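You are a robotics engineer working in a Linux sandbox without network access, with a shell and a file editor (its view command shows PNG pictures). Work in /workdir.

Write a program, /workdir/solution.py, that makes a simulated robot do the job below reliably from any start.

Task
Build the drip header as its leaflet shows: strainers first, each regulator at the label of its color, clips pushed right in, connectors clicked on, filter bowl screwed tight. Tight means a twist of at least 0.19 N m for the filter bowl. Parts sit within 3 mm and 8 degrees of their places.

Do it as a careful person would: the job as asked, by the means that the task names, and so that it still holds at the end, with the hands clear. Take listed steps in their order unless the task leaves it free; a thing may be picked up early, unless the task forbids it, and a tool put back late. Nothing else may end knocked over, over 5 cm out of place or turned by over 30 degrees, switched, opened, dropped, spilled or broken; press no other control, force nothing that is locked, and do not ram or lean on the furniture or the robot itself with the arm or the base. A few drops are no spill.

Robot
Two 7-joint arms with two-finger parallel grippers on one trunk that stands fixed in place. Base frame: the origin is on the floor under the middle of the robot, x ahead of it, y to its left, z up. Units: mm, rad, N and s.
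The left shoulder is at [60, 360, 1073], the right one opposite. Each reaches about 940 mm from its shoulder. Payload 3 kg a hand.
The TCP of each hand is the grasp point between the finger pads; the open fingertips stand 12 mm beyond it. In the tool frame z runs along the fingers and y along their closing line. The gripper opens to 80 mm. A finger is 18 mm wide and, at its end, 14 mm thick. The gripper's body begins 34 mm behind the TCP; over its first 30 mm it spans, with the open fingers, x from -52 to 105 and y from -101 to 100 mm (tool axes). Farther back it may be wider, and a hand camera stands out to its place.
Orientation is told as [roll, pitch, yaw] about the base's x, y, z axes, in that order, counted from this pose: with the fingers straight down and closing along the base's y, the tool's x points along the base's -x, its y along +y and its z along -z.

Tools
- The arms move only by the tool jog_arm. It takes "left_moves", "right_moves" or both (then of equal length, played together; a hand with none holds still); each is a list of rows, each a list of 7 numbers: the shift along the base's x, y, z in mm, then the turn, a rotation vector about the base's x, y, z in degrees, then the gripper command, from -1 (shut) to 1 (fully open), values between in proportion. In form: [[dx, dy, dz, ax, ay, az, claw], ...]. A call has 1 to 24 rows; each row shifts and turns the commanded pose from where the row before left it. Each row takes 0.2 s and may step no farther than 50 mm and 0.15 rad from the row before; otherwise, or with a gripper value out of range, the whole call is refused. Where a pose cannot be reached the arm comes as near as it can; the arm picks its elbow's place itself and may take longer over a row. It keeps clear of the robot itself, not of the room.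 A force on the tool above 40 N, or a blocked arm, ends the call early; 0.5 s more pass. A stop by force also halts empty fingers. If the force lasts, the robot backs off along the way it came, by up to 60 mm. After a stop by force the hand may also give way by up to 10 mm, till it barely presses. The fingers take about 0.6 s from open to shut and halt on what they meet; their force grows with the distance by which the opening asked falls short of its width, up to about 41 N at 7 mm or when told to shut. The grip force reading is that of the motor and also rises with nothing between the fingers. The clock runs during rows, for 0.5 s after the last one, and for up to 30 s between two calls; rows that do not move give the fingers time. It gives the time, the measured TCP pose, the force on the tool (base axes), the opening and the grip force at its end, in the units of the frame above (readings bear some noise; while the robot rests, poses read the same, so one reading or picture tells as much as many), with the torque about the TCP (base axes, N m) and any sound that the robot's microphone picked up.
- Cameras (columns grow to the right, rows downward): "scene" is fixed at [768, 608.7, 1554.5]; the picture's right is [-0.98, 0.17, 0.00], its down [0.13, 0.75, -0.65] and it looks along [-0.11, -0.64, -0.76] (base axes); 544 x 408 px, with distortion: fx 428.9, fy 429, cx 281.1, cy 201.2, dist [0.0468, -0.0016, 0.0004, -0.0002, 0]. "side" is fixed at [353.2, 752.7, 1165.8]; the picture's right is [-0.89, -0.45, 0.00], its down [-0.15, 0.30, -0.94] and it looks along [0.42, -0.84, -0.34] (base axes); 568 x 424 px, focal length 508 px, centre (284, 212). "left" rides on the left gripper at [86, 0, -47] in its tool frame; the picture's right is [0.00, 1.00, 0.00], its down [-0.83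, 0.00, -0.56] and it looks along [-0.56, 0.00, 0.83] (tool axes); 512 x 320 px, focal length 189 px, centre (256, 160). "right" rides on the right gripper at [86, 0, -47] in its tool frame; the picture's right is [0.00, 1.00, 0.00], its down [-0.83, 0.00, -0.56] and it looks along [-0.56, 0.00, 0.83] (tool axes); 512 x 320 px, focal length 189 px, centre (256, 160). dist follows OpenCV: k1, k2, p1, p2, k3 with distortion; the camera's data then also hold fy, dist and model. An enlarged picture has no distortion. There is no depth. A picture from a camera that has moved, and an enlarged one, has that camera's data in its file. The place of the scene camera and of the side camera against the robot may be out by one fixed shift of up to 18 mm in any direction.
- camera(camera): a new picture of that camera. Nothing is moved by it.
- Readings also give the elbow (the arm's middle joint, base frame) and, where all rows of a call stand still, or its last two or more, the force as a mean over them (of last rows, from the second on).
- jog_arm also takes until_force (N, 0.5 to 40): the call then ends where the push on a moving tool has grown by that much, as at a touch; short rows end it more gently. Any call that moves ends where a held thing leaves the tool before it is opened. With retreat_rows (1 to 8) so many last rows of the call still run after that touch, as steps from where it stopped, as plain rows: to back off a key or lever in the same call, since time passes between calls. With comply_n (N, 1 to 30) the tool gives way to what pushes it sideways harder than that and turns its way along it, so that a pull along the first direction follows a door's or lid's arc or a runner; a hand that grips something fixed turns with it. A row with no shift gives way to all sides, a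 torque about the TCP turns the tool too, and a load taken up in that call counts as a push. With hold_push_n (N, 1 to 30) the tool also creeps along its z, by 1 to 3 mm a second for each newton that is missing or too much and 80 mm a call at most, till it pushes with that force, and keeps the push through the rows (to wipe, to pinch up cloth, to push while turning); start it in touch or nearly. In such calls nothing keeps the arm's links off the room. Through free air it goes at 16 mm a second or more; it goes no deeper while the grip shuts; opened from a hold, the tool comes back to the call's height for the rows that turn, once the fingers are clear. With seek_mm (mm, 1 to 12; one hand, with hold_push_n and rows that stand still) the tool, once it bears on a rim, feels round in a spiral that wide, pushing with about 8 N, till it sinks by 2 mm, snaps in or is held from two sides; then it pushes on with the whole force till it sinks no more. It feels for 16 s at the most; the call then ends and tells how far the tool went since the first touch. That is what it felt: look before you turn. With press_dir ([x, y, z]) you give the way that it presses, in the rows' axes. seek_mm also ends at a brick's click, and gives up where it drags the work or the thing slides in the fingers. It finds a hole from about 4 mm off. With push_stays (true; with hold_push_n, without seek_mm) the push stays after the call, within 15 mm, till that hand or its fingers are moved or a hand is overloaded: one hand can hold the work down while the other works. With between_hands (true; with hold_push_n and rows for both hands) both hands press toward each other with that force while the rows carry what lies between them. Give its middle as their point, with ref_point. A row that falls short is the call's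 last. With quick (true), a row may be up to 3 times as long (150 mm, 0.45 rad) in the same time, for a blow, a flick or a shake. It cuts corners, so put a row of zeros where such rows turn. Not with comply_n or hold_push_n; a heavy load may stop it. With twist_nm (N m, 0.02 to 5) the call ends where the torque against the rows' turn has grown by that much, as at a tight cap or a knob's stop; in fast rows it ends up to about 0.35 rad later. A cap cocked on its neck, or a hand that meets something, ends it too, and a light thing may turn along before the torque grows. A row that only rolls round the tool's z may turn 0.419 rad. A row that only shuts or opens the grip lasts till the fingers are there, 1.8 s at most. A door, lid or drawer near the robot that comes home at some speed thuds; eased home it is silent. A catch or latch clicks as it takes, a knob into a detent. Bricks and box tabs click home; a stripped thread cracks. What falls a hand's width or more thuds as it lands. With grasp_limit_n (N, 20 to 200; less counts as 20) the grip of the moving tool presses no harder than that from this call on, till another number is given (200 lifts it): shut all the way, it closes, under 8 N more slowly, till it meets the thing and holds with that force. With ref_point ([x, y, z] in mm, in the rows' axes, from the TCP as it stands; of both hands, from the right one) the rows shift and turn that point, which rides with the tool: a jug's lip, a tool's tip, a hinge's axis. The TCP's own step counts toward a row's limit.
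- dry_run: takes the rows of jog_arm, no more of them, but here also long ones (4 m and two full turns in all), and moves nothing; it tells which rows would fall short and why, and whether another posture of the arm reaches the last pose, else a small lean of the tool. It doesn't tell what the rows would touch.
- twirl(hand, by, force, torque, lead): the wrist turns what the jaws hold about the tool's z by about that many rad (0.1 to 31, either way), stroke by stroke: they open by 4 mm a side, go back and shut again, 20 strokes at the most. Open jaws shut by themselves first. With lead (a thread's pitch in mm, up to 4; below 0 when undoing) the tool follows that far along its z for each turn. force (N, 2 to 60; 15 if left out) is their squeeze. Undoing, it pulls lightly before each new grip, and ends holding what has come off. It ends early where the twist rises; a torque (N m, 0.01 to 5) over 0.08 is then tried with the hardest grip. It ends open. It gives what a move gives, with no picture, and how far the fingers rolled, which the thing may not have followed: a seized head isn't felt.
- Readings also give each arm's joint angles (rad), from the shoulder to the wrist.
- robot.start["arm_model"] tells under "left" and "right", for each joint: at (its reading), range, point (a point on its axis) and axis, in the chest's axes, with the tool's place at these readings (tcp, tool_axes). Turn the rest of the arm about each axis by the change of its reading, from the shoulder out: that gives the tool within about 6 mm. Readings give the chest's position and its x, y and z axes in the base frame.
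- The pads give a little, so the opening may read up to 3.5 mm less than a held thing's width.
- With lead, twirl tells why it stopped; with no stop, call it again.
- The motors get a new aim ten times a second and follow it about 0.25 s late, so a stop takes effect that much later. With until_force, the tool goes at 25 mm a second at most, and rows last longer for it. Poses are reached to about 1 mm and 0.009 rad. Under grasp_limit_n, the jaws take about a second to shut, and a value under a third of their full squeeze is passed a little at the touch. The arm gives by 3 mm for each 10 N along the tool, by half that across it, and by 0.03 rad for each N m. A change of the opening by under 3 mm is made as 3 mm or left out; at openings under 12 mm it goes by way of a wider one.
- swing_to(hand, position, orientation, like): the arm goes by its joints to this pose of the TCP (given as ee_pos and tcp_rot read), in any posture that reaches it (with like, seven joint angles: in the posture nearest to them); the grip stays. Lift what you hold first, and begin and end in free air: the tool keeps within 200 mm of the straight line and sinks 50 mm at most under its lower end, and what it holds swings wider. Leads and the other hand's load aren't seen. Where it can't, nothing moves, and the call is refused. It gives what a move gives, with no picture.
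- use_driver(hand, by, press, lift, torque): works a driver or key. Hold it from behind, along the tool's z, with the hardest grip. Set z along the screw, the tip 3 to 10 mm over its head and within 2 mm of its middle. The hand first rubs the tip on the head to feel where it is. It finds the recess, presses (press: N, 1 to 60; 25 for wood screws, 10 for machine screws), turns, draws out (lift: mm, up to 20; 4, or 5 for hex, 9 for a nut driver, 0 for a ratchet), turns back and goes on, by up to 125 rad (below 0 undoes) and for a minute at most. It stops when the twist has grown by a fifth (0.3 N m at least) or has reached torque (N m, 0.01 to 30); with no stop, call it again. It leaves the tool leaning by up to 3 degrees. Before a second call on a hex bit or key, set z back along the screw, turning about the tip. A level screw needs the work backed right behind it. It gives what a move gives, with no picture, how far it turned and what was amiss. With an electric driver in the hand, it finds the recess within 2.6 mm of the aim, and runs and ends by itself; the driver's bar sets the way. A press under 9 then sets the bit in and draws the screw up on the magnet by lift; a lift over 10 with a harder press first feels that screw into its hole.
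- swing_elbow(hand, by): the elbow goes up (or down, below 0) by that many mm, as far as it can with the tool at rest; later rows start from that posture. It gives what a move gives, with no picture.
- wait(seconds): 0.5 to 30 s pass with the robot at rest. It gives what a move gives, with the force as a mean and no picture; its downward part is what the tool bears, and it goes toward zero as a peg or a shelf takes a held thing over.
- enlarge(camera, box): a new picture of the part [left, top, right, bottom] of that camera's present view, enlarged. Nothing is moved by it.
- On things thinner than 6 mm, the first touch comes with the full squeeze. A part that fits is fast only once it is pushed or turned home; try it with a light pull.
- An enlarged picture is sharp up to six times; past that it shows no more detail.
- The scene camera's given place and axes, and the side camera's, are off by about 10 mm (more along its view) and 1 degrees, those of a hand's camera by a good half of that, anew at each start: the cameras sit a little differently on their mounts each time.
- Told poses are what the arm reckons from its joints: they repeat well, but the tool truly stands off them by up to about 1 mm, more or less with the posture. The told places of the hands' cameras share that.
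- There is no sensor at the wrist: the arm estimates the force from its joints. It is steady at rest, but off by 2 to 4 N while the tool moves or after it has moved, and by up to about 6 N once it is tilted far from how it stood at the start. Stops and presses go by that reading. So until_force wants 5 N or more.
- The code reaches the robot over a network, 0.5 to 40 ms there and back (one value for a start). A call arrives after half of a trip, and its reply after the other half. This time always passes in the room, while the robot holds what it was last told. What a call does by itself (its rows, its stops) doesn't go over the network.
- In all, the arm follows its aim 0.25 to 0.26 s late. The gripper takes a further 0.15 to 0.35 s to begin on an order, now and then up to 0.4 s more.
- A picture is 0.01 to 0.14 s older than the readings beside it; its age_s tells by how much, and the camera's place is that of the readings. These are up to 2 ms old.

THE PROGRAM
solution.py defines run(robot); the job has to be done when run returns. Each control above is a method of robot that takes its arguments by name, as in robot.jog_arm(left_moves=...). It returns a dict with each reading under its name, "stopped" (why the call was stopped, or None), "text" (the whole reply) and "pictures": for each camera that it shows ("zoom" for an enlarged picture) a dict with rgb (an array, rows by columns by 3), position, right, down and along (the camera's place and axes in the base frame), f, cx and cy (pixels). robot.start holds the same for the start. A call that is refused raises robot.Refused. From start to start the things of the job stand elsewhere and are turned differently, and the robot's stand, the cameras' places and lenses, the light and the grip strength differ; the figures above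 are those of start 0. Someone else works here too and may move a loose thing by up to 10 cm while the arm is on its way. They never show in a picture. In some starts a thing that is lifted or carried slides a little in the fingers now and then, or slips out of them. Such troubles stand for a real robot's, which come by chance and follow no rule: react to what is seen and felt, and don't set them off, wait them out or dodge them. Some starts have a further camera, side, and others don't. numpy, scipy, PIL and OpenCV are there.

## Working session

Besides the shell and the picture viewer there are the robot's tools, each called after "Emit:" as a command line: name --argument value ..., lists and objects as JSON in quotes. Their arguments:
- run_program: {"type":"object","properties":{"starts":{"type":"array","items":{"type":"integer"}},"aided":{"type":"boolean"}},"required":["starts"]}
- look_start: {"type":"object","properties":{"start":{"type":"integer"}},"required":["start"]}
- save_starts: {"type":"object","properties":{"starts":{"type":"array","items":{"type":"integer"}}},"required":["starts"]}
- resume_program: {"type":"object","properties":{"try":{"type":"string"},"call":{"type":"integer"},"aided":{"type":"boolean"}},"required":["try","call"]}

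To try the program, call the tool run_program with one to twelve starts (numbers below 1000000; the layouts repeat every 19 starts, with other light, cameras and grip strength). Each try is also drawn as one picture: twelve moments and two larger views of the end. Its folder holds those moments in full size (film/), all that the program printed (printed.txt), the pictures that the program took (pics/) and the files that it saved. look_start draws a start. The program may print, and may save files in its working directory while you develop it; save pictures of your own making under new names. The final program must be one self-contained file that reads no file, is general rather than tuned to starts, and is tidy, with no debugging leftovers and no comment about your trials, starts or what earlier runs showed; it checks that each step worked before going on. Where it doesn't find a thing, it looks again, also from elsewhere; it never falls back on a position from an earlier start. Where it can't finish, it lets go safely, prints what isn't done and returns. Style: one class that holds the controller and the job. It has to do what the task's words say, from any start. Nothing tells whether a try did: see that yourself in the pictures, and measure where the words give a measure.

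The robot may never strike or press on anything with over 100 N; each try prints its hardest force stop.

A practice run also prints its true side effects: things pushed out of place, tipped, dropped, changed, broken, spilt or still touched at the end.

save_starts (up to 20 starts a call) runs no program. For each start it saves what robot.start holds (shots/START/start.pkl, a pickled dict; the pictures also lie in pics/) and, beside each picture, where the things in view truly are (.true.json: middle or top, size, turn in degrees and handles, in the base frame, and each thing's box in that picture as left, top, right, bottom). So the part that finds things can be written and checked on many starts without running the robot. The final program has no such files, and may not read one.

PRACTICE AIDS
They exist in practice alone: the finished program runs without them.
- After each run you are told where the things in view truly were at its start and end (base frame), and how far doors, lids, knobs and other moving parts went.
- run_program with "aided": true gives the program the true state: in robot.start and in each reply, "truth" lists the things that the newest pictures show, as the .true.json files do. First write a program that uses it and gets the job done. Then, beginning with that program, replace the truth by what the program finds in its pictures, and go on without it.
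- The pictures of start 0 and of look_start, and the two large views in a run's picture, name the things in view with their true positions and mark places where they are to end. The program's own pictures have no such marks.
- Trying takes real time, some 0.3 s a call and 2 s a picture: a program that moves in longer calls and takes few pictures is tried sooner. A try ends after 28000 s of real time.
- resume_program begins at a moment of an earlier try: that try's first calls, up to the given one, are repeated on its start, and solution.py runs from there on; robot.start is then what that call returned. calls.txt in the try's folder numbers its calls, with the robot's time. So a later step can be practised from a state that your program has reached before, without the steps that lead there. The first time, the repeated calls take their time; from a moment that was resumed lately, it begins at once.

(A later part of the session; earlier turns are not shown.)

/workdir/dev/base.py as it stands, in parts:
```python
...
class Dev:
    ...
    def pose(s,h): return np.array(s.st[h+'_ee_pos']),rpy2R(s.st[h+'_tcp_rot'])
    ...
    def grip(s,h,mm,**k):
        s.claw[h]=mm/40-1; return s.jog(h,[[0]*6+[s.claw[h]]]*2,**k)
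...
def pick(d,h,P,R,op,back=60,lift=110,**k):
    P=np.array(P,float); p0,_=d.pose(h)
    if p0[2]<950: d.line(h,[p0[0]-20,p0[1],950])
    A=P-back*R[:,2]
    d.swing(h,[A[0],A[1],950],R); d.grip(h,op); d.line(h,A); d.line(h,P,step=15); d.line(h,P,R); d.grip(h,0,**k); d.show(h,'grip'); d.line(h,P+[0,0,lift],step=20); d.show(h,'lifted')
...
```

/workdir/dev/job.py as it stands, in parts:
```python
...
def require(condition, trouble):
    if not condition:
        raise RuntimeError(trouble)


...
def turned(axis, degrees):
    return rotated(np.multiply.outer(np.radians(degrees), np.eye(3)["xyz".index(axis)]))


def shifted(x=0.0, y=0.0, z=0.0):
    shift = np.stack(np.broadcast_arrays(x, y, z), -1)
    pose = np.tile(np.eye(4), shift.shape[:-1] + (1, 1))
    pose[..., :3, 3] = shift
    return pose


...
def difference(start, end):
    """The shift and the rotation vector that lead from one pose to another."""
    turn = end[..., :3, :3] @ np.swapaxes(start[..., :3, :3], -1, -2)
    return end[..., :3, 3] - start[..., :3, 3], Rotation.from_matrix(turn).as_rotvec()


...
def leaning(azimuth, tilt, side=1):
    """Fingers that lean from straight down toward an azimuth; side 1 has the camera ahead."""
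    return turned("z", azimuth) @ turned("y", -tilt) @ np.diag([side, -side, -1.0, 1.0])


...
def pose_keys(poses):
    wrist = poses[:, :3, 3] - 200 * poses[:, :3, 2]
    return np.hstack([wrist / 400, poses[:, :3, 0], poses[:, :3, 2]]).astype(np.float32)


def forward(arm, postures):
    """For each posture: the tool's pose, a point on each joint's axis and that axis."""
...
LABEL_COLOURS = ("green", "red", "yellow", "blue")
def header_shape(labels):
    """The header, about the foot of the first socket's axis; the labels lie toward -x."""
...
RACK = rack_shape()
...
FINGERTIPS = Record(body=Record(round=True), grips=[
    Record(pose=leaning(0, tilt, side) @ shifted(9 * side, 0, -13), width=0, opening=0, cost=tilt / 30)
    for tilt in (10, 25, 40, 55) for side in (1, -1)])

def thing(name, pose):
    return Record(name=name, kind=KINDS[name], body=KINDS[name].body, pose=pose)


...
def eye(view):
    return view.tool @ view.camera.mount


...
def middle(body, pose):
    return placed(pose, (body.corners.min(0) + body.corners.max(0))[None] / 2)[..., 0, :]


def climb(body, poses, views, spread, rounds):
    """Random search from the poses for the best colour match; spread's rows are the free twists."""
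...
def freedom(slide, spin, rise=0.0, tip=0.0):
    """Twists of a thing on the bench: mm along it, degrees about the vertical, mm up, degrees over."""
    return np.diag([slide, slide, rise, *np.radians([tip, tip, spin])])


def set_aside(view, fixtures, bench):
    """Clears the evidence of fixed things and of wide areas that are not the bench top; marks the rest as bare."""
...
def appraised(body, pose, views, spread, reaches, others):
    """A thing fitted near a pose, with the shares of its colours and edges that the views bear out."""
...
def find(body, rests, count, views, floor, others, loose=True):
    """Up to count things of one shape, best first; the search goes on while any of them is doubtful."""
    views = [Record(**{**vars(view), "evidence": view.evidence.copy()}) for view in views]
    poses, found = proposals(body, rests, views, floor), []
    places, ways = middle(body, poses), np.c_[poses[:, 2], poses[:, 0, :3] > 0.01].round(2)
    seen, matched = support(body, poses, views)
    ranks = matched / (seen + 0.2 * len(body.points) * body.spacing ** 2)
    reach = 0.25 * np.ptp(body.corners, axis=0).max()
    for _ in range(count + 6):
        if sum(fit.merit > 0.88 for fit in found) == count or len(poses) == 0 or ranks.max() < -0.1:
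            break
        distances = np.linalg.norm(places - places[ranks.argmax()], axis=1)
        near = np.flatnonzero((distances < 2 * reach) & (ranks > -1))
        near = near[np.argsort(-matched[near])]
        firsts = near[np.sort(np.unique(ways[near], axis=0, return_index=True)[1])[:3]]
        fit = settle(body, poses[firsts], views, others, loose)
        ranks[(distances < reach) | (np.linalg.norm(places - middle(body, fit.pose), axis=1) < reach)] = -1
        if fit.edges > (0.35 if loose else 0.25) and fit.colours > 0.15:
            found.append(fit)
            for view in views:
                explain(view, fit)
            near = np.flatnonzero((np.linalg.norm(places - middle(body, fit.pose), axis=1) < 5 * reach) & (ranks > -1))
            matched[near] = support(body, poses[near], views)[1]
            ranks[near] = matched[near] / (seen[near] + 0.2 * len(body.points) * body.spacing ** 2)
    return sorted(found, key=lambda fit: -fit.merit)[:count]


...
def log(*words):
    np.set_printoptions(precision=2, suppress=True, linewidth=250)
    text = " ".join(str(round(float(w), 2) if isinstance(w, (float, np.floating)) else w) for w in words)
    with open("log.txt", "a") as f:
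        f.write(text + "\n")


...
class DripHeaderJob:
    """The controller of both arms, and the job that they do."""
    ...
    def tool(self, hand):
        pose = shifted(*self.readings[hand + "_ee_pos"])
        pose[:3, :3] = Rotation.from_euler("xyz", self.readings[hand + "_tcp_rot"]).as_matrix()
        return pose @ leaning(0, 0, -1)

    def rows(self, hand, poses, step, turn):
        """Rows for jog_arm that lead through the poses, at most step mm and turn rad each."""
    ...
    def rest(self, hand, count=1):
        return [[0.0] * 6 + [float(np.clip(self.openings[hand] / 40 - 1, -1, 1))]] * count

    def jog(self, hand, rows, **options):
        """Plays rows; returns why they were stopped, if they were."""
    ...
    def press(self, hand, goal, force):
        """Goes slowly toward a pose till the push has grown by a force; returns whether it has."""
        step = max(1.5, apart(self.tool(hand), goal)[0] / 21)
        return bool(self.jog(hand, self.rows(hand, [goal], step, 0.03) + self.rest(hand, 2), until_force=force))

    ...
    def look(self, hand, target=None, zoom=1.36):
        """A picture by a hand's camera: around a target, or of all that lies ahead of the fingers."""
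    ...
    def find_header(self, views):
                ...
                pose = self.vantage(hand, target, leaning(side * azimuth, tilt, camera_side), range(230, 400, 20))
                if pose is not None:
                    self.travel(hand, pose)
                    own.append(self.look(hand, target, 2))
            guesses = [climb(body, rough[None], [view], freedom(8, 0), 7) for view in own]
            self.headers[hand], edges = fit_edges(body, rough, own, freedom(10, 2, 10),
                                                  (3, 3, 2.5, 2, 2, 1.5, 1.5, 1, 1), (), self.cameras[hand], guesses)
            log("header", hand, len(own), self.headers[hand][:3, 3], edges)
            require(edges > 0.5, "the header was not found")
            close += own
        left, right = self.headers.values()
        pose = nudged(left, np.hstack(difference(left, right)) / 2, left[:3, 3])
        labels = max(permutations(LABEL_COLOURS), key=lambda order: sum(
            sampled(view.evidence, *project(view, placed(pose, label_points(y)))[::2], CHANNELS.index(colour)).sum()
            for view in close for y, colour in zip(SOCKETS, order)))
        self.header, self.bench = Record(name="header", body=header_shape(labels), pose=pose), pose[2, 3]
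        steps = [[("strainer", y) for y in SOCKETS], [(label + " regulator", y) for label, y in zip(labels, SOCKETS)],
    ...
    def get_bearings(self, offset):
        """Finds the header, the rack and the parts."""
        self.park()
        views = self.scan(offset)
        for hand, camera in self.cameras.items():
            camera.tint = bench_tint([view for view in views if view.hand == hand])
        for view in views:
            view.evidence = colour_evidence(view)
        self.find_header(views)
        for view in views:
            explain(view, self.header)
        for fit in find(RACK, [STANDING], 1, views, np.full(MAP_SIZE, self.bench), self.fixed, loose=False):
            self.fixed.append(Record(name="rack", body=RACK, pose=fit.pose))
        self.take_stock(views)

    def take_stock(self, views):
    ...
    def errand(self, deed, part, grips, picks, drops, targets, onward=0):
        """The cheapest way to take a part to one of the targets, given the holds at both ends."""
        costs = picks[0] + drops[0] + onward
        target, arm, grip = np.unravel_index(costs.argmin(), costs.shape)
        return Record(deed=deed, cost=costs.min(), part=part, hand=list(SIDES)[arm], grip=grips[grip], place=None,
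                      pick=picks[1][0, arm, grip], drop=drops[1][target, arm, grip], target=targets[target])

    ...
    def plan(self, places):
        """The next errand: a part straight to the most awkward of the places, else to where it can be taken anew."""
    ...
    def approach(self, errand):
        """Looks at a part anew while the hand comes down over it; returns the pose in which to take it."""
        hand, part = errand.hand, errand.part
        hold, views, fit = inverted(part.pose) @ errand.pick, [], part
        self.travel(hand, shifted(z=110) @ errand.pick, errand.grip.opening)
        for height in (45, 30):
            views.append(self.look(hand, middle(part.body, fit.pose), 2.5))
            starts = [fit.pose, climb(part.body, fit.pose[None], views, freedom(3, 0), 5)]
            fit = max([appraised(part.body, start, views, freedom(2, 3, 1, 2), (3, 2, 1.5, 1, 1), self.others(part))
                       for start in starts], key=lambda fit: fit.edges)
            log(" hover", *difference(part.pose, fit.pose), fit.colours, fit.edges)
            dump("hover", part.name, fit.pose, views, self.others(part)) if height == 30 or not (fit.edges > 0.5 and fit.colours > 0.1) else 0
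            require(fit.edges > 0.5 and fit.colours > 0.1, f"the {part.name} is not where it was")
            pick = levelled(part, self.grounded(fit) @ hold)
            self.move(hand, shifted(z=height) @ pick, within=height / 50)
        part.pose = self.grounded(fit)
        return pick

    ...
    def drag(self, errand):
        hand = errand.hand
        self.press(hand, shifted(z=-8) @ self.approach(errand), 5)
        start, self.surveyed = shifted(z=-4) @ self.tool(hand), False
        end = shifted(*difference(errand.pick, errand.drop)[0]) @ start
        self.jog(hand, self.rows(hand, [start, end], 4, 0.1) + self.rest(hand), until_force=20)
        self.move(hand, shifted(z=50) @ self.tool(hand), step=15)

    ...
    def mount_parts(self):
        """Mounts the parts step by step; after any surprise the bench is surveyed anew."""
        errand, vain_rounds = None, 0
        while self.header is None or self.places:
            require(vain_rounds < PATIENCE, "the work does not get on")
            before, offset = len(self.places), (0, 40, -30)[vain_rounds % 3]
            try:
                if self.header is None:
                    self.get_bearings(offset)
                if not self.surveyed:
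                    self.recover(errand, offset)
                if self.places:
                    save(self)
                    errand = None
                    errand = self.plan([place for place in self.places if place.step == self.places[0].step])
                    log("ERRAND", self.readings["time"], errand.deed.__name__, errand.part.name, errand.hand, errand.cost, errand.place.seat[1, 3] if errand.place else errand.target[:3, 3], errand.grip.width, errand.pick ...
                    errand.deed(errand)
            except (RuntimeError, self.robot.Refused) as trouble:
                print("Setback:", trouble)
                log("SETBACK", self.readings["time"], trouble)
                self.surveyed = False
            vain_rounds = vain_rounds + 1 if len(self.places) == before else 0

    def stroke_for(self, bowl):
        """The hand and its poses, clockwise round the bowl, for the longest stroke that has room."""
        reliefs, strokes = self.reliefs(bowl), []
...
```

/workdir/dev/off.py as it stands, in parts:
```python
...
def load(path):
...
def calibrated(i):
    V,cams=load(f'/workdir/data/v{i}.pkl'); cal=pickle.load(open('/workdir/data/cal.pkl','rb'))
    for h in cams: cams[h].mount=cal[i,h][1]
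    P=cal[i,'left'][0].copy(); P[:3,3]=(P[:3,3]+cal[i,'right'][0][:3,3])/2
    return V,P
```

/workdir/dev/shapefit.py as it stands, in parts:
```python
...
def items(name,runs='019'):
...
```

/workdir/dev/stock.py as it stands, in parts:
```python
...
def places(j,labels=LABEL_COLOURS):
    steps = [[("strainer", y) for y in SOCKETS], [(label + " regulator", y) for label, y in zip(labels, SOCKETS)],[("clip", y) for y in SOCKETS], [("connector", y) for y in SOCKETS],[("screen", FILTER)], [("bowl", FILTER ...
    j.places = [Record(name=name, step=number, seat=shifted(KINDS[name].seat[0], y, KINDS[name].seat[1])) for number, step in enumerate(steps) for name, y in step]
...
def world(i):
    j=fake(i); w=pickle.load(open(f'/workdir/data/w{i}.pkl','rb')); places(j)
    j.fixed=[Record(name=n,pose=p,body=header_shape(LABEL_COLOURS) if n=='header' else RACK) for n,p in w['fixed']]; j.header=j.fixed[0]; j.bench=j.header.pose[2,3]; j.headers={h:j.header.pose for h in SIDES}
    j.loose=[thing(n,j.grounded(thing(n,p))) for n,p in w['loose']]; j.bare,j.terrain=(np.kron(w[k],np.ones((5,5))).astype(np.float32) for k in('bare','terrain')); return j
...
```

```bash
cd /workdir && grep -n -A8 "ERRAND.* drag" runs/022*/log.txt | cut -c1-230; grep -n -B6 -A14 "SETBACK" runs/022_start24/log.txt | cut -c1-230; grep " slid" runs/022*/log.txt | cut -c1-200
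```

```text
runs/022_start20/log.txt:134:ERRAND 673.1 drag clip right -1.02 [685.14 -56.96 739.82] 0 [ 754.2  -137.59  772.81] [ 0.42 -0.07 -0.91] [ 0.42 -0.07 -0.91]
runs/022_start20/log.txt-135- hover [ 0.07 -0.09 -0.49] [ 0. -0.  0.] 0.79 0.99
runs/022_start20/log.txt-136- hover [-0.09  0.18 -0.25] [ 0.   -0.    0.01] 0.84 0.99
runs/022_start20/log.txt-137-connector 4 [ 703. -218.  762.] 1.00 0.57/0.70 [ 626. -328.  752.] 0.00 0.67/0.64 [ 648. -239.  752.] 0.00 0.69/0.58 [ 646. -170.  753.] 0.00 0.67/0.58
runs/022_start20/log.txt-138-screen 1 [651. 231. 770.] 1.00 0.65/0.89
runs/022_start20/log.txt-139-bowl 1 [914. 274. 765.] 0.00 0.65/0.46
runs/022_start20/log.txt-140-clip 1 [686. -56. 748.] 1.00 0.84/0.81
runs/022_start20/log.txt-141-ERRAND 759.0 insert clip right 1.32 -130.0 11.6 [689.93 -77.69 756.62] [-0.06  0.34 -0.94] [ 0.34  0.   -0.94]
runs/022_start20/log.txt-142- hover [-0.79  0.46  0.01] [-0.    0.02 -0.02] 0.82 0.98
--
runs/022_start24/log.txt:140:ERRAND 767.0 drag clip left -2.8 [593.02 108.2  740.27] 0 [689.92 100.01 772.03] [-0.16  0.06 -0.98] [-0.16  0.06 -0.98]
runs/022_start24/log.txt-141- hover [-0.14 -0.29  0.48] [ 0.    0.02 -0.  ] 0.81 0.98
runs/022_start24/log.txt-142- hover [-0.2  -0.28  0.45] [ 0.    0.02 -0.  ] 0.87 0.98
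runs/022_start24/log.txt-143-connector 4 [ 631. -429.  751.] 0.00 0.71/0.60 [ 585. -284.  753.] 0.00 0.68/0.60 [ 641. -121.  753.] 0.00 0.70/0.56 [ 636. -220.  753.] 0.00 0.70/0.54
runs/022_start24/log.txt-144-screen 1 [729. 415. 771.] 1.00 0.45/0.75
runs/022_start24/log.txt-145-bowl 1 [834. 305. 783.] 1.00 0.71/0.68
runs/022_start24/log.txt-146-clip 1 [595. 108. 749.] 1.00 0.80/0.80
runs/022_start24/log.txt-147-ERRAND 850.8 insert clip left 1.1 -195.0 11.6 [611.97  94.03 757.07] [-0.44  0.37 -0.82] [ 0.57  0.   -0.82]
runs/022_start24/log.txt-148- hover [-0.2  -0.23  0.11] [ 0.    0.02 -0.  ] 0.83 1.0
--
runs/022_start53/log.txt:194:ERRAND 950.4 drag connector right -1.64 [673.4  -12.4  753.57] 0 [745.15 -47.35 782.53] [ 0.4   0.14 -0.91] [ 0.4   0.14 -0.91]
runs/022_start53/log.txt-195- hover [-0.48 -0.88 -0.11] [-0.   -0.   -0.04] 0.68 0.94
runs/022_start53/log.txt-196- hover [-0.37 -0.85 -0.3 ] [-0.   -0.   -0.04] 0.75 0.94
runs/022_start53/log.txt-197-  stop 974.1 stopped in row 24 (right hand): the force on the tool passed its limit at 40 N (the readings are from after the stop); the commanded pose is now the m
runs/022_start53/log.txt-198-connector 1 [662.  -5. 753.] 0.00 0.71/0.51
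runs/022_start53/log.txt-199-screen 1 [680. 214. 770.] 1.00 0.62/0.74
runs/022_start53/log.txt-200-bowl 1 [912. 363. 765.] 0.00 0.45/0.42
runs/022_start53/log.txt-201-ERRAND 1032.0 insert connector right 0.9 -195.0 26.9 [666.43  -7.71 757.07] [ 0.63 -0.33 -0.71] [ 0.66  0.24 -0.71]
runs/022_start53/log.txt-202- hover [-0.5   0.07 -1.91] [0.   0.   0.01] 0.69 0.91
86- eased 0.97 [-2.3 -2.4  0.6]
87- pushed -0.25 [-3.4 -3.   0.3] []
88- seated 0.1:0.63/0.92 1.2:0.63/0.92 6.2:0.60/0.81 13.6:0.53/0.68 [ 0.8  -0.26  0.14] [-0. -0. -0.]
89-ERRAND 491.1 insert clip right 1.27 -65.0 11.6 [622.16 -24.82 757.07] [-0.22 -0.26 -0.94] [ 0.34  0.   -0.94]
90- hover [-0.27  0.01  0.08] [-0.    0.02  0.  ] 0.82 0.99
91- hover [-0.3  -0.    0.12] [-0.01  0.02  0.  ] -0.01 0.5
92:SETBACK 500.9 the clip is not where it was
93- seated -0.4:-0.44/0.48 5.5:-0.44/0.29 9.2:-0.62/0.38 13.4:-0.57/0.29 [ 0.4   0.34 -0.29] [-0.    0.   -0.01]
94-connector 4 [ 631. -429.  752.] 0.00 0.70/0.56 [ 586. -284.  753.] 0.00 0.68/0.55 [ 636. -220.  754.] 0.00 0.69/0.51 [ 641. -121.  753.] 0.00 0.69/0.50
95-screen 1 [729. 416. 770.] 1.00 0.45/0.75
96-bowl 1 [834. 305. 783.] 1.00 0.71/0.68
97-clip 4 [665. -34. 749.] 1.00 0.84/0.72 [655.  43. 749.] 1.00 0.84/0.69 [683. 108. 749.] 1.00 0.76/0.73 [ 572. -169.  749.] 1.00 0.79/0.64
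98-ERRAND 568.2 insert clip right 1.3 -65.0 11.6 [ 577.3  -147.53  757.07] [-0.09 -0.33 -0.94] [ 0.34  0.   -0.94]
99- hover [-0.16 -0.13  0.1 ] [-0.01  0.01  0.01] 0.82 1.0
100- hover [-0.31 -0.13  0.53] [-0.01  0.01  0.01] 0.89 0.98
101- grip 11.2 40.2
102- grip 11.2 40.6
103- held [-0.13  0.91  0.31] [ 0.08 -0.88  0.02] 0.92
104- base [-0.21  0.07  0.07] 0.97
105- eased -0.42 [-2.8 -1.2 -6.6]
106- pushed -0.42 [-4.6 -1.5 -4.9] []
```

```bash
cd /workdir && ls runs/022_start53 | grep -v dump | head -40; awk '$0 ~ /9[5-8][0-9]\.[0-9]/' runs/022_start53/calls.txt | cut -c1-330 | head -20
```

```text
calls.txt
film
film.png
log.txt
pics
printed.txt
solution.py
state0115.pkl
state0187.pkl
state0228.pkl
state0271.pkl
state0310.pkl
state0355.pkl
state0388.pkl
state0433.pkl
state0476.pkl
state0520.pkl
state0564.pkl
state0603.pkl
state0644.pkl
state0673.pkl
state0706.pkl
state0744.pkl
state0781.pkl
state0870.pkl
state0909.pkl
state0950.pkl
state1032.pkl
state1071.pkl
state1114.pkl
state1155.pkl
503 950.4 s jog_arm
504 950.4 s enlarge
505 956.1 s jog_arm
506 960.4 s jog_arm
507 960.4 s enlarge
508 961.7 s jog_arm
509 961.7 s enlarge
510 963.0 s jog_arm
511 963.9 s jog_arm
512 968.8 s jog_arm
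513 974.1 s jog_arm
514 975.6 s jog_arm
515 979.8 s jog_arm
516 984.9 s jog_arm
517 984.9 s enlarge
```

```bash
cd /workdir && grep -h "^header" runs/01[6-9]*/log.txt runs/022*/log.txt | awk '{printf "%s ", $NF}'; echo; grep -h "^ held" runs/022*/log.txt | awk '{print $NF}' | sort -n | head -12 | tr '\n' ' '; echo; grep -h "^ hover" runs/022*/log.txt | awk '{print $NF}' | sort -n | head -12 | tr '\n' ' '; echo; grep -h "^ hover" runs/022*/log.txt | awk '{print $(NF-1)}' | sort -n | head -12 | tr '\n' ' '; echo; grep -h "^ turn" runs/022_start53/log.txt | cut -c1-100 | tail -8;  grep -h "^bowl" runs/022*/log.txt | cut -c1-100 | sort | uniq | head -30
```

```text
0.88 0.85 0.89 0.84 0.86 0.83 0.84 0.85 0.83 0.8 0.86 0.81 0.82 0.82 0.85 0.82 0.86 0.79 0.84 0.81 0.84 0.48 0.85 0.79 0.81 0.81 
0.83 0.83 0.84 0.84 0.85 0.86 0.86 0.87 0.87 0.87 0.88 0.88 
0.5 0.82 0.87 0.87 0.87 0.88 0.88 0.88 0.89 0.89 0.89 0.89 
-0.01 0.33 0.38 0.39 0.4 0.45 0.48 0.5 0.5 0.52 0.52 0.54 
 turn 80.08 719.83 False [0.2  0.3  0.12] []
 turn 79.6 799.43 False [0.04 0.1  0.18] []
 turn 79.83 879.26 False [0.   0.45 0.07] []
 turn 79.85 959.11 False [-0.13  0.23  0.1 ] []
 turn 79.43 1038.55 False [0.13 0.74 0.23] []
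 turn 30.88 1069.43 True [ 0.08  0.13 -0.23] []
 turn 9.84 1079.27 True [-0.09  0.23  0.01] []
 turn 1.52 1080.79 True [ 0.18  0.19 -0.15] []
bowl 1 [773. 276. 765.] 0.00 0.69/0.78
bowl 1 [833. 305. 784.] 1.00 0.73/0.73
bowl 1 [834. 305. 783.] 1.00 0.71/0.68
bowl 1 [841. 406. 785.] 1.00 0.69/0.73
bowl 1 [864. 305. 767.] 0.00 0.67/0.51
bowl 1 [866. 299. 766.] 0.00 0.64/0.69
bowl 1 [866. 300. 765.] 0.00 0.52/0.73
bowl 1 [866. 300. 765.] 0.00 0.63/0.69
bowl 1 [866. 300. 765.] 0.00 0.65/0.69
bowl 1 [866. 300. 766.] 0.00 0.52/0.73
bowl 1 [866. 300. 766.] 0.00 0.62/0.74
bowl 1 [866. 300. 766.] 0.00 0.64/0.74
bowl 1 [912. 363. 765.] 0.00 0.43/0.47
bowl 1 [912. 363. 765.] 0.00 0.45/0.42
bowl 1 [914. 274. 765.] 0.00 0.65/0.46
bowl 1 [914. 274. 766.] 0.00 0.71/0.47
bowl 1 [915. 362. 767.] 0.20 0.63/0.43
```

```bash
cd /workdir && dev/py dev/pics.py 2>&1 | tail -1; cat dev/pics.py; ls runs/022_start33/pics | head -40 | tr '\n' ' '
```

```text
IndexError: list index out of range
import sys,glob,cv2,numpy as np
from base import montage
run=glob.glob(f'/workdir/runs/{sys.argv[1]}*')[0]
ims=[]
for k in sys.argv[2:]:
    f=glob.glob(f'{run}/pics/{int(k):03d}_*.png')[0]
    im=cv2.imread(f)[...,::-1].copy(); cv2.putText(im,k,(5,20),0,.7,(255,255,0),2); ims.append(im)
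montage(ims,2 if len(ims) in (2,4) else 3,'/tmp/a.png')
000_left.json 000_left.png 000_right.json 000_right.png 000_scene.json 000_scene.png 000_side.json 000_side.png 006_zoom.json 006_zoom.png 010_zoom.json 010_zoom.png 013_zoom.json 013_zoom.png 015_zoom.json 015_zoom.png 017_zoom.json 017_zoom.png 020_zoom.json 020_zoom.png 025_zoom.json 025_zoom.png 029_zoom.json 029_zoom.png 032_zoom.json 032_zoom.png 034_zoom.json 034_zoom.png 036_zoom.json 036_zoom.png 039_zoom.json 039_zoom.png 043_zoom.json 043_zoom.png 046_zoom.json 046_zoom.png 048_zoom.json 048_zoom.png 052_zoom.json 052_zoom.png 
```

```bash
cd /workdir && cat > /tmp/w.py <<'EOF'
from stock import *
from multiprocessing import Pool
def f(i):
    j=world(i); V,P=calibrated(i); V=V[:12]
    for v in V: set_aside(v,j.fixed,j.bench)
    out=[]
    for p in j.loose:
        if p.name in('bowl','screen') or (p.name=='connector' and not out):
            oth=[q for q in j.fixed+j.loose if q is not p]
            c=middle(p.body,np.eye(4)); flip=shifted(*c)@turned('x',180)@shifted(*-c)
            r=[]
            for P in (p.pose,p.pose@flip):
                st=climb(p.body,P[None],V,freedom(p.body.spacing,10),6); g=appraised(p.body,st,V,freedom(3,4,2),(3,2,1.5,1),oth); r.append(f'{g.weight:.0f} {g.colours:.2f}/{g.edges:.2f}')
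            out.append(f'{p.name[:4]} {p.pose[2,2]:.0f} '+' vs '.join(r))
    return f'{i} '+' | '.join(out)
with Pool(2) as p:
    for r in p.imap(f,range(19)): print(r)
EOF
dev/py /tmp/w.py
```

```text
0 conn 0 1376 0.71/0.65 vs 556 0.51/0.37 | scre 1 5667 0.64/0.84 vs 4627 0.63/0.83 | bowl 0 7806 0.70/0.82 vs 1218 0.19/0.47
1 conn 1 1919 0.60/0.63 vs 376 0.28/0.29 | scre 1 3470 0.65/0.84 vs 2984 0.65/0.84 | bowl 0 4721 0.69/0.49 vs 1737 0.20/0.61
2 conn 0 1315 0.62/0.59 vs 487 0.42/0.33 | scre 1 1287 0.46/0.67 vs 983 0.43/0.66 | bowl 0 9488 0.69/0.77 vs 1653 0.23/0.41
3 conn 0 849 0.64/0.65 vs 221 0.41/0.26 | scre 1 3124 0.56/0.76 vs 2715 0.57/0.77 | bowl 0 12956 0.67/0.69 vs 3045 0.34/0.34
4 conn 0 724 0.64/0.55 vs 311 0.42/0.37 | scre 1 5547 0.63/0.85 vs 4584 0.62/0.84 | bowl 0 9567 0.60/0.59 vs 842 0.09/0.34
5 conn 0 1501 0.71/0.71 vs 387 0.41/0.32 | scre 1 3170 0.60/0.76 vs 2310 0.55/0.74 | bowl 1 6959 0.66/0.71 vs 1543 0.19/0.59
6 conn 0 1151 0.69/0.56 vs 321 0.48/0.23 | scre 1 3647 0.67/0.92 vs 3016 0.64/0.93 | bowl 0 13941 0.71/0.74 vs 3462 0.27/0.49
7 conn 0 1321 0.70/0.64 vs 426 0.49/0.30 | scre 1 4405 0.55/0.84 vs 3920 0.58/0.84 | bowl 1 9177 0.66/0.71 vs 1393 0.16/0.47
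8 conn 0 2337 0.68/0.68 vs 634 0.41/0.30 | scre 1 1722 0.52/0.74 vs 1304 0.51/0.70 | bowl 0 4800 0.57/0.53 vs 323 0.04/0.55
9 conn 0 836 0.70/0.61 vs 183 0.42/0.22 | scre 1 2303 0.65/0.77 vs 1992 0.65/0.78 | bowl 0 13288 0.73/0.68 vs 2895 0.23/0.47
10 conn 0 1268 0.67/0.66 vs 408 0.53/0.27 | scre 1 2502 0.60/0.70 vs 2007 0.59/0.68 | bowl 1 11448 0.74/0.70 vs -563 -0.05/0.52
11 conn 1 2421 0.66/0.71 vs 259 0.16/0.33 | scre 1 3012 0.65/0.87 vs 2356 0.63/0.85 | bowl 1 9305 0.70/0.75 vs 1753 0.19/0.52
12 conn 0 2256 0.68/0.58 vs 826 0.47/0.30 | scre 1 4255 0.61/0.75 vs 3408 0.58/0.73 | bowl 1 5880 0.72/0.67 vs 1308 0.21/0.53
13 conn 0 998 0.67/0.74 vs 371 0.45/0.40 | scre 1 4377 0.59/0.80 vs 3798 0.57/0.82 | bowl 1 11813 0.74/0.75 vs -179 -0.02/0.50
14 conn 0 2511 0.72/0.60 vs 982 0.52/0.33 | scre 1 2844 0.63/0.72 vs 2152 0.58/0.70 | bowl 0 4728 0.48/0.54 vs 670 0.10/0.35
15 conn 0 2551 0.76/0.59 vs 1034 0.59/0.31 | scre 1 3649 0.58/0.78 vs 3200 0.58/0.78 | bowl 0 4433 0.49/0.80 vs 1191 0.19/0.55
16 conn 0 1442 0.75/0.66 vs 421 0.45/0.32 | scre 1 4010 0.60/0.76 vs 3271 0.58/0.75 | bowl 0 3494 0.43/0.39 vs 492 0.06/0.43
17 conn 0 1503 0.62/0.68 vs 430 0.41/0.30 | scre 1 1870 0.51/0.73 vs 1445 0.47/0.73 | bowl 0 7050 0.58/0.58 vs 1087 0.11/0.46
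18 conn 0 842 0.65/0.63 vs 220 0.35/0.32 | scre 1 2341 0.55/0.66 vs 1813 0.52/0.64 | bowl 0 5623 0.49/0.68 vs 65 0.01/0.31
```

```bash
cd /workdir && python3 - <<'EOF'
p='src/p3_things.py'; s=open(p).read()
s=s.replace('''    Record(pose=leaning(0, tilt, side) @ shifted(9 * side, 0, -13), width=0, opening=0, cost=tilt / 30)
    for tilt in (10, 25, 40, 55) for side in (1, -1)])''','''    Record(pose=leaning(0, tilt, side) @ shifted(9 * side, y, -13), width=gap, opening=gap, cost=(tilt + gap) / 30)
    for tilt in (10, 25, 35, 45, 55) for side in (1, -1) for gap, y in ((0, 0), (80, -47), (80, 47))])''')
open(p,'w').write(s)
p='src/p4_vision.py'; s=open(p).read()
s=s.replace("if fit.edges > (0.35 if loose else 0.25) and fit.colours > 0.15:","if fit.merit > 0.5 and fit.colours > 0.15:")
open(p,'w').write(s)
p='src/p9_job.py'; s=open(p).read()
s=s.replace('require(edges > 0.5, "the header was not found")','require(edges > 0.62, "the header was not found")')
s=s.replace('require(fit.edges > 0.5 and fit.colours > 0.1, f"the {part.name} is not where it was")','require(fit.edges > 0.6 and fit.colours > 0.1, f"the {part.name} is not where it was")')
s=s.replace('if height == 30 or not (fit.edges > 0.5 and','if height == 30 or not (fit.edges > 0.6 and')
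s=s.replace('''            self.fixed.append(Record(name="rack", body=RACK, pose=fit.pose))
''','''            self.fixed.append(Record(name="rack", body=RACK, pose=fit.pose))
            log("rack", fit.pose[:3, 3], fit.colours, fit.edges)
''')
s=s.replace('''        start, self.surveyed = shifted(z=-4) @ self.tool(hand), False
        end = shifted(*difference(errand.pick, errand.drop)[0]) @ start
        self.jog(hand, self.rows(hand, [start, end], 4, 0.1) + self.rest(hand), until_force=20)
''','''        self.surveyed = False
        end = shifted(*difference(errand.pick, errand.drop)[0]) @ self.tool(hand)
        self.jog(hand, self.rest(hand, 3) + self.rows(hand, [end], 5, 0.1), hold_push_n=12, press_dir=[0, 0, -1])
        log(" dragged", *difference(end, self.tool(hand)), self.readings["text"][-400:])
''')
open(p,'w').write(s)
EOF
cat > dev/resume.py <<'EOF'


def restored(robot, path):
    s = pickle.load(open(path, "rb"))
    start = dict(pickle.load(open("/workdir/shots/0/start.pkl", "rb")))
    j = DripHeaderJob(Record(start=start))
    j.robot, j.readings = robot, dict(robot.start)
    for h, a in s["arms"].items():
        arm = j.arms[h]
        vars(arm).update(a)
        arm.keys = pose_keys(forward(arm, arm.postures)[0])
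        arm.handicaps = np.float32(0.5 * (arm.keys ** 2).sum(1) + 0.06 * arm.postures[:, 4] ** 2)
    j.fixed = [Record(name=n, pose=p, body=header_shape(LABEL_COLOURS)) if n == "header" else Record(name=n, pose=p, body=RACK) if n == "rack" else thing(n, p) for n, p in s["fixed"]]
    j.loose = [thing(n, p) for n, p in s["loose"]]
    j.header, j.headers, j.cameras, j.places = j.fixed[0], s["headers"], s["cameras"], s["places"]
    j.bench = j.header.pose[2, 3]
    j.bare = np.kron(s["bare"], np.ones((5, 5))).astype(np.float32)
    j.terrain = (np.kron(s["terrain"].astype(np.float32), np.ones((5, 5))) + j.bench).astype(np.float32)
    j.unparked, j.openings, j.surveyed = s["unparked"], s["openings"], True
    return j
EOF
cat > dev/exp.sh <<'EOF'
# usage: exp.sh experiment.py  (solution.py = job + loader + experiment)
sh /workdir/dev/build.sh; cat /workdir/dev/job.py /workdir/dev/resume.py $1 > /workdir/solution.py
EOF
cat > /tmp/e.py <<'EOF'


def run(robot):
    j = restored(robot, "/workdir/runs/022_start53/state0950.pkl")
    e = j.plan(j.places[:1])
    print(e.deed.__name__, e.cost, e.grip.opening, e.pick[:3, 3], e.pick[:3, 2], e.target[:3, 3])
    e.deed(e)
    j.look(e.hand)
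EOF
sh dev/exp.sh /tmp/e.py; dev/py dev/plans.py 14 1 | cut -c1-400
```

```text
14 40s strai*set_down l 2.1 w7 114/35^>-20/35^ | yello*drag r 17.9 w80 10/45^>10/45^ | yello*set_down r 9.7 w74 -0/40^>180/0^ | clip*set_down r 3.3 w12 0/0v>0/0v | clip*set_down l 7.4 w23 -12/20^>-120/20^ | conne*set_down r 7.2 w27 94/25^>-60/25^ | conne*set_down r 14.3 w44 -15/0^>-30/0^ | bowl*set_down l 8.1 w52 -78/25^>90/25^ | stroke left 0/45v -75/45v
1 40s clip*set_down r 3.2 w12 0/0v>0/0v | clip*set_down l 7.4 w23 125/20^>120/20^ | clip*drag r -1.0 w0 -10/25v>-10/25v | stroke left -5/20v -85/20v
```

Emit:
resume_program --try "022_start53" --call 504

```text
start 53: the program ran to its end; ended at 978 s after 14 calls; force stops 1, the hardest at 40 N; side effects: none; picture: runs/023_start53/film.png
truly, at the start (base frame, mm): mesh strainer middle [723.0, 210.0, 769.0], turned 14.0 degrees; green flow regulator middle [935.0, -224.0, 777.0], turned -35.0 degrees; locking clip middle [623.0, 234.0, 749.0], turned 10.0 degrees; mesh strainer middle [746.0, 340.0, 769.0], turned -27.0 degrees; red flow regulator middle [758.0, -113.0, 777.0], turned 36.0 degrees; locking clip middle [659.0, 157.0, 749.0], turned -78.0 degrees; mesh strainer middle [666.0, 373.0, 769.0], turned -60.0 degrees; yellow flow regulator middle [940.0, -172.0, 777.0], turned 175.0 degrees; locking clip middle [700.0, 89.0, 749.0], turned 133.0 degrees; mesh strainer middle [638.0, 528.0, 769.0], turned 104.0 degrees; blue flow regulator middle [754.0, -301.0, 761.0], turned 5.0 degrees; locking clip middle [710.0, 0.0, 749.0], turned -93.0 degrees; filter screen middle [679.0, 214.0, 770.0], turned 179.0 degrees; hose connector middle [733.0, -44.0, 753.0], turned -116.0 degrees; hose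 connector middle [657.0, -106.0, 753.0], turned 47.0 degrees; hose connector middle [638.0, -203.0, 753.0], turned -152.0 degrees
truly, at the end (base frame, mm): mesh strainer middle [825.0, -50.0, 813.0], turned -30.0 degrees; green flow regulator middle [825.0, 146.0, 840.0], turned -43.0 degrees; locking clip middle [813.0, 80.0, 825.0], turned -90.0 degrees; mesh strainer middle [826.0, 80.0, 813.0], turned 84.0 degrees; red flow regulator middle [825.0, 81.0, 840.0], turned 63.0 degrees; locking clip middle [813.0, 15.0, 825.0], turned -90.0 degrees; mesh strainer middle [825.0, 16.0, 813.0], turned 102.0 degrees; yellow flow regulator middle [825.0, 14.0, 840.0], turned -171.0 degrees; locking clip middle [813.0, -51.0, 825.0], turned -90.0 degrees; mesh strainer middle [825.0, 145.0, 813.0], turned -101.0 degrees; blue flow regulator middle [824.0, -50.0, 840.0], turned 126.0 degrees; locking clip middle [812.0, 145.0, 825.0], turned -89.0 degrees; filter screen middle [679.0, 214.0, 770.0], turned 179.0 degrees; hose connector middle [677.0, -13.0, 753.0], turned -116.0 degrees; hose connector middle [825.0, 145.0, 881.0], turned -173.0 degrees; hose connector middle [825.0, 15.0, 881.0], turned 122.0 degrees
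drag -1.639301903644024 0 [745.15481267 -47.35426286 782.53364838] [ 0.39713126  0.14454396 -0.90630779] [673.40448272 -12.40241508 753.56729304]
```

```bash
cd /workdir && cat runs/023_start53/log.txt; tail -8 runs/023_start53/calls.txt; ls runs/023_start53/film
```

```text
 hover [-0.57 -0.49 -0.03] [-0.   -0.   -0.04] 0.68 0.91
 hover [-0.51 -0.56 -0.14] [-0.   -0.   -0.04] 0.73 0.92
  stop 976.9 stopped in row 19 (right hand): the force on the tool passed its limit at 40 N (the readings are from after the stop); the commanded pose is now the m
 dragged [ 24.75 -12.29  -0.2 ] [-0.   -0.01 -0.  ] ight_elbow: [305.9, -207.9, 1224.0]
right joints allow a turn about the tool's z of: [2.618, -4.712]
chest position: [-0.0, -0.1, 1073.1]
chest axes: [[1.0, 0.0, 0.0], [0.0, 1.0, 0.0], [0.0, 0.0, 1.0]]
stops so far: 1, the hardest at 40 N
stopped in row 19 (right hand): the force on the tool passed its limit at 40 N (the readings are from after the stop); the commanded pose is now the measured one
511 964.8 s enlarge
512 966.2 s jog_arm
513 967.1 s jog_arm
514 968.0 s jog_arm
515 972.7 s jog_arm
516 976.9 s jog_arm
517 978.4 s jog_arm
518 978.4 s enlarge
00_0s.png
01_28s.png
02_65s.png
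03_93s.png
04_173s.png
05_219s.png
06_319s.png
07_394s.png
08_547s.png
09_679s.png
10_887s.png
11_978s.png
```

View /workdir/runs/023_start53/film.png

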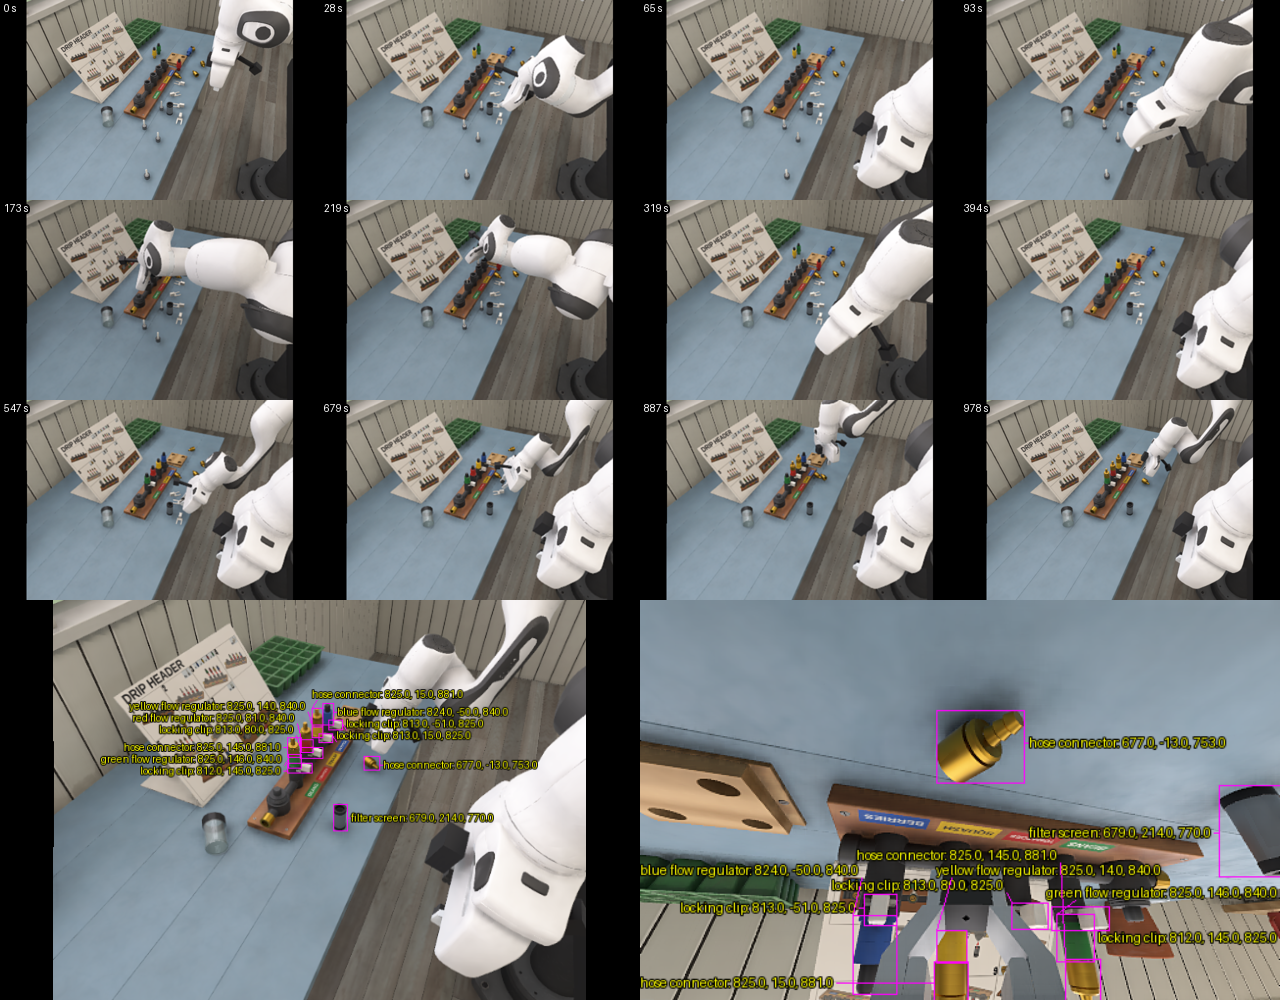

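```bash
cd /workdir && cat > /tmp/e.py <<'EOF'


def run(robot):
    j = restored(robot, "/workdir/runs/022_start53/state0950.pkl")
    e = j.plan(j.places[:1])
    hand = e.hand
    j.press(hand, shifted(z=-8) @ j.approach(e), 5)
    log(j.tool(hand)[:3, 3], np.array(j.readings[hand + "_force"]))
    step = difference(e.pick, e.drop)[0] / 10
    for k in range(10):
        stop = j.jog(hand, j.rows(hand, [shifted(*step) @ j.tool(hand)], 5, 0.1), hold_push_n=12, press_dir=[0, 0, -1])
        log(j.tool(hand)[:3, 3], np.array(j.readings[hand + "_force"]), np.array(j.readings[hand + "_joint angles"]), np.array(j.readings[hand + "_elbow"]))
        if k % 3 == 0 or stop:
            j.look(hand, j.tool(hand)[:3, 3], 2)
        if stop:
            break
EOF
sh dev/exp.sh /tmp/e.py
```

```text
(no output)
```

Emit:
resume_program --try "022_start53" --call 504

```text
start 53: the program ran to its end; ended at 978 s after 21 calls; force stops 0; side effects: drip connector is still touched; picture: runs/024_start53/film.png
truly, at the start (base frame, mm): mesh strainer middle [723.0, 210.0, 769.0], turned 14.0 degrees; green flow regulator middle [935.0, -224.0, 777.0], turned -35.0 degrees; locking clip middle [623.0, 234.0, 749.0], turned 10.0 degrees; mesh strainer middle [746.0, 340.0, 769.0], turned -27.0 degrees; red flow regulator middle [758.0, -113.0, 777.0], turned 36.0 degrees; locking clip middle [659.0, 157.0, 749.0], turned -78.0 degrees; mesh strainer middle [666.0, 373.0, 769.0], turned -60.0 degrees; yellow flow regulator middle [940.0, -172.0, 777.0], turned 175.0 degrees; locking clip middle [700.0, 89.0, 749.0], turned 133.0 degrees; mesh strainer middle [638.0, 528.0, 769.0], turned 104.0 degrees; blue flow regulator middle [754.0, -301.0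, 761.0], turned 5.0 degrees; locking clip middle [710.0, 0.0, 749.0], turned -93.0 degrees; filter screen middle [679.0, 214.0, 770.0], turned 179.0 degrees; hose connector middle [733.0, -44.0, 753.0], turned -116.0 degrees; hose connector middle [657.0, -106.0, 753.0], turned 47.0 degrees; hose connector middle [638.0, -203.0, 753.0], turned -152.0 degrees
truly, at the end (base frame, mm): green flow regulator middle [825.0, 146.0, 840.0], turned -43.0 degrees; locking clip middle [813.0, 80.0, 825.0], turned -90.0 degrees; red flow regulator middle [825.0, 81.0, 840.0], turned 63.0 degrees; locking clip middle [813.0, 15.0, 825.0], turned -90.0 degrees; yellow flow regulator middle [825.0, 14.0, 840.0], turned -171.0 degrees; locking clip middle [813.0, -51.0, 825.0], turned -90.0 degrees; blue flow regulator middle [824.0, -50.0, 840.0], turned 126.0 degrees; locking clip middle [812.0, 145.0, 825.0], turned -89.0 degrees; filter screen middle [679.0, 214.0, 770.0], turned 179.0 degrees; hose connector middle [659.0, -5.0, 753.0], turned -115.0 degrees; hose connector middle [825.0, 145.0, 881.0], turned -173.0 degrees; hose connector middle [825.0, 15.0, 881.0], turned 122.0 degrees; hose connector middle [825.0, 81.0, 881.0], turned 100.0 degrees; filter bowl middle [913.0, 365.0, 765.0], turned 129.0 degrees; drip header leaflet middle [1098.0, 81.0, 873.0], turned -91.0 degrees
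```

```bash
cd /workdir && cat runs/024_start53/log.txt | cut -c1-200; ls runs/024_start53/pics | grep png | tail -6
```

```text
 hover [-0.4  -0.71  0.06] [-0.   -0.   -0.04] 0.66 0.91
 hover [-0.12 -0.4  -0.76] [-0.   -0.01 -0.04] 0.74 0.92
[745.1 -47.7 780.5] [ 0.6 -0.9 -1.5]
[741.6 -45.1 780.8] [ 7.9 -5.7 12.5] [ 0.44  0.91 -0.03  1.64 -0.23  0.15  0.35] [ 332.1 -233.8 1202.1]
[734.  -40.6 781.2] [ 6.2 -4.6 12.3] [ 0.46  0.9  -0.04  1.66 -0.23  0.14  0.36] [ 327.9 -230.  1206. ]
[724.3 -34.7 780.8] [6.7 0.7 9.3] [ 0.48  0.88 -0.05  1.69 -0.23  0.13  0.38] [ 325.1 -225.9 1210. ]
[715.6 -29.6 780.5] [ 2.9 -1.5 12.2] [ 0.5   0.87 -0.06  1.71 -0.23  0.12  0.39] [ 320.8 -222.  1213.1]
[710.2 -29.5 782.2] [ 6.9 -5.4 14.1] [ 0.53  0.86 -0.08  1.74 -0.23  0.11  0.41] [ 317.  -219.1 1218. ]
[700.8 -22.6 780.9] [ 6.  -2.2 10. ] [ 0.55  0.85 -0.08  1.76 -0.23  0.1   0.42] [ 312.9 -215.  1219.9]
[690.9 -16.2 780.4] [ 2.9 -0.6 11.7] [ 0.57  0.84 -0.1   1.78 -0.23  0.09  0.44] [ 308.  -210.1 1223. ]
[685.7 -16.5 781.9] [ 6.9 -6.9 12.3] [ 0.59  0.83 -0.11  1.8  -0.23  0.08  0.46] [ 304.1 -206.9 1226.9]
[675.9  -9.  780.3] [ 5.  -0.2  9.7] [ 0.61  0.82 -0.12  1.82 -0.23  0.07  0.47] [ 299.9 -202.9 1229.2]
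[669.   -7.2 780.7] [ 4.8 -5.3 13.3] [ 0.64  0.81 -0.14  1.84 -0.23  0.06  0.48] [ 296.  -199.1 1232. ]
559_zoom.png
561_zoom.png
565_zoom.png
569_zoom.png
573_zoom.png
577_zoom.png
```

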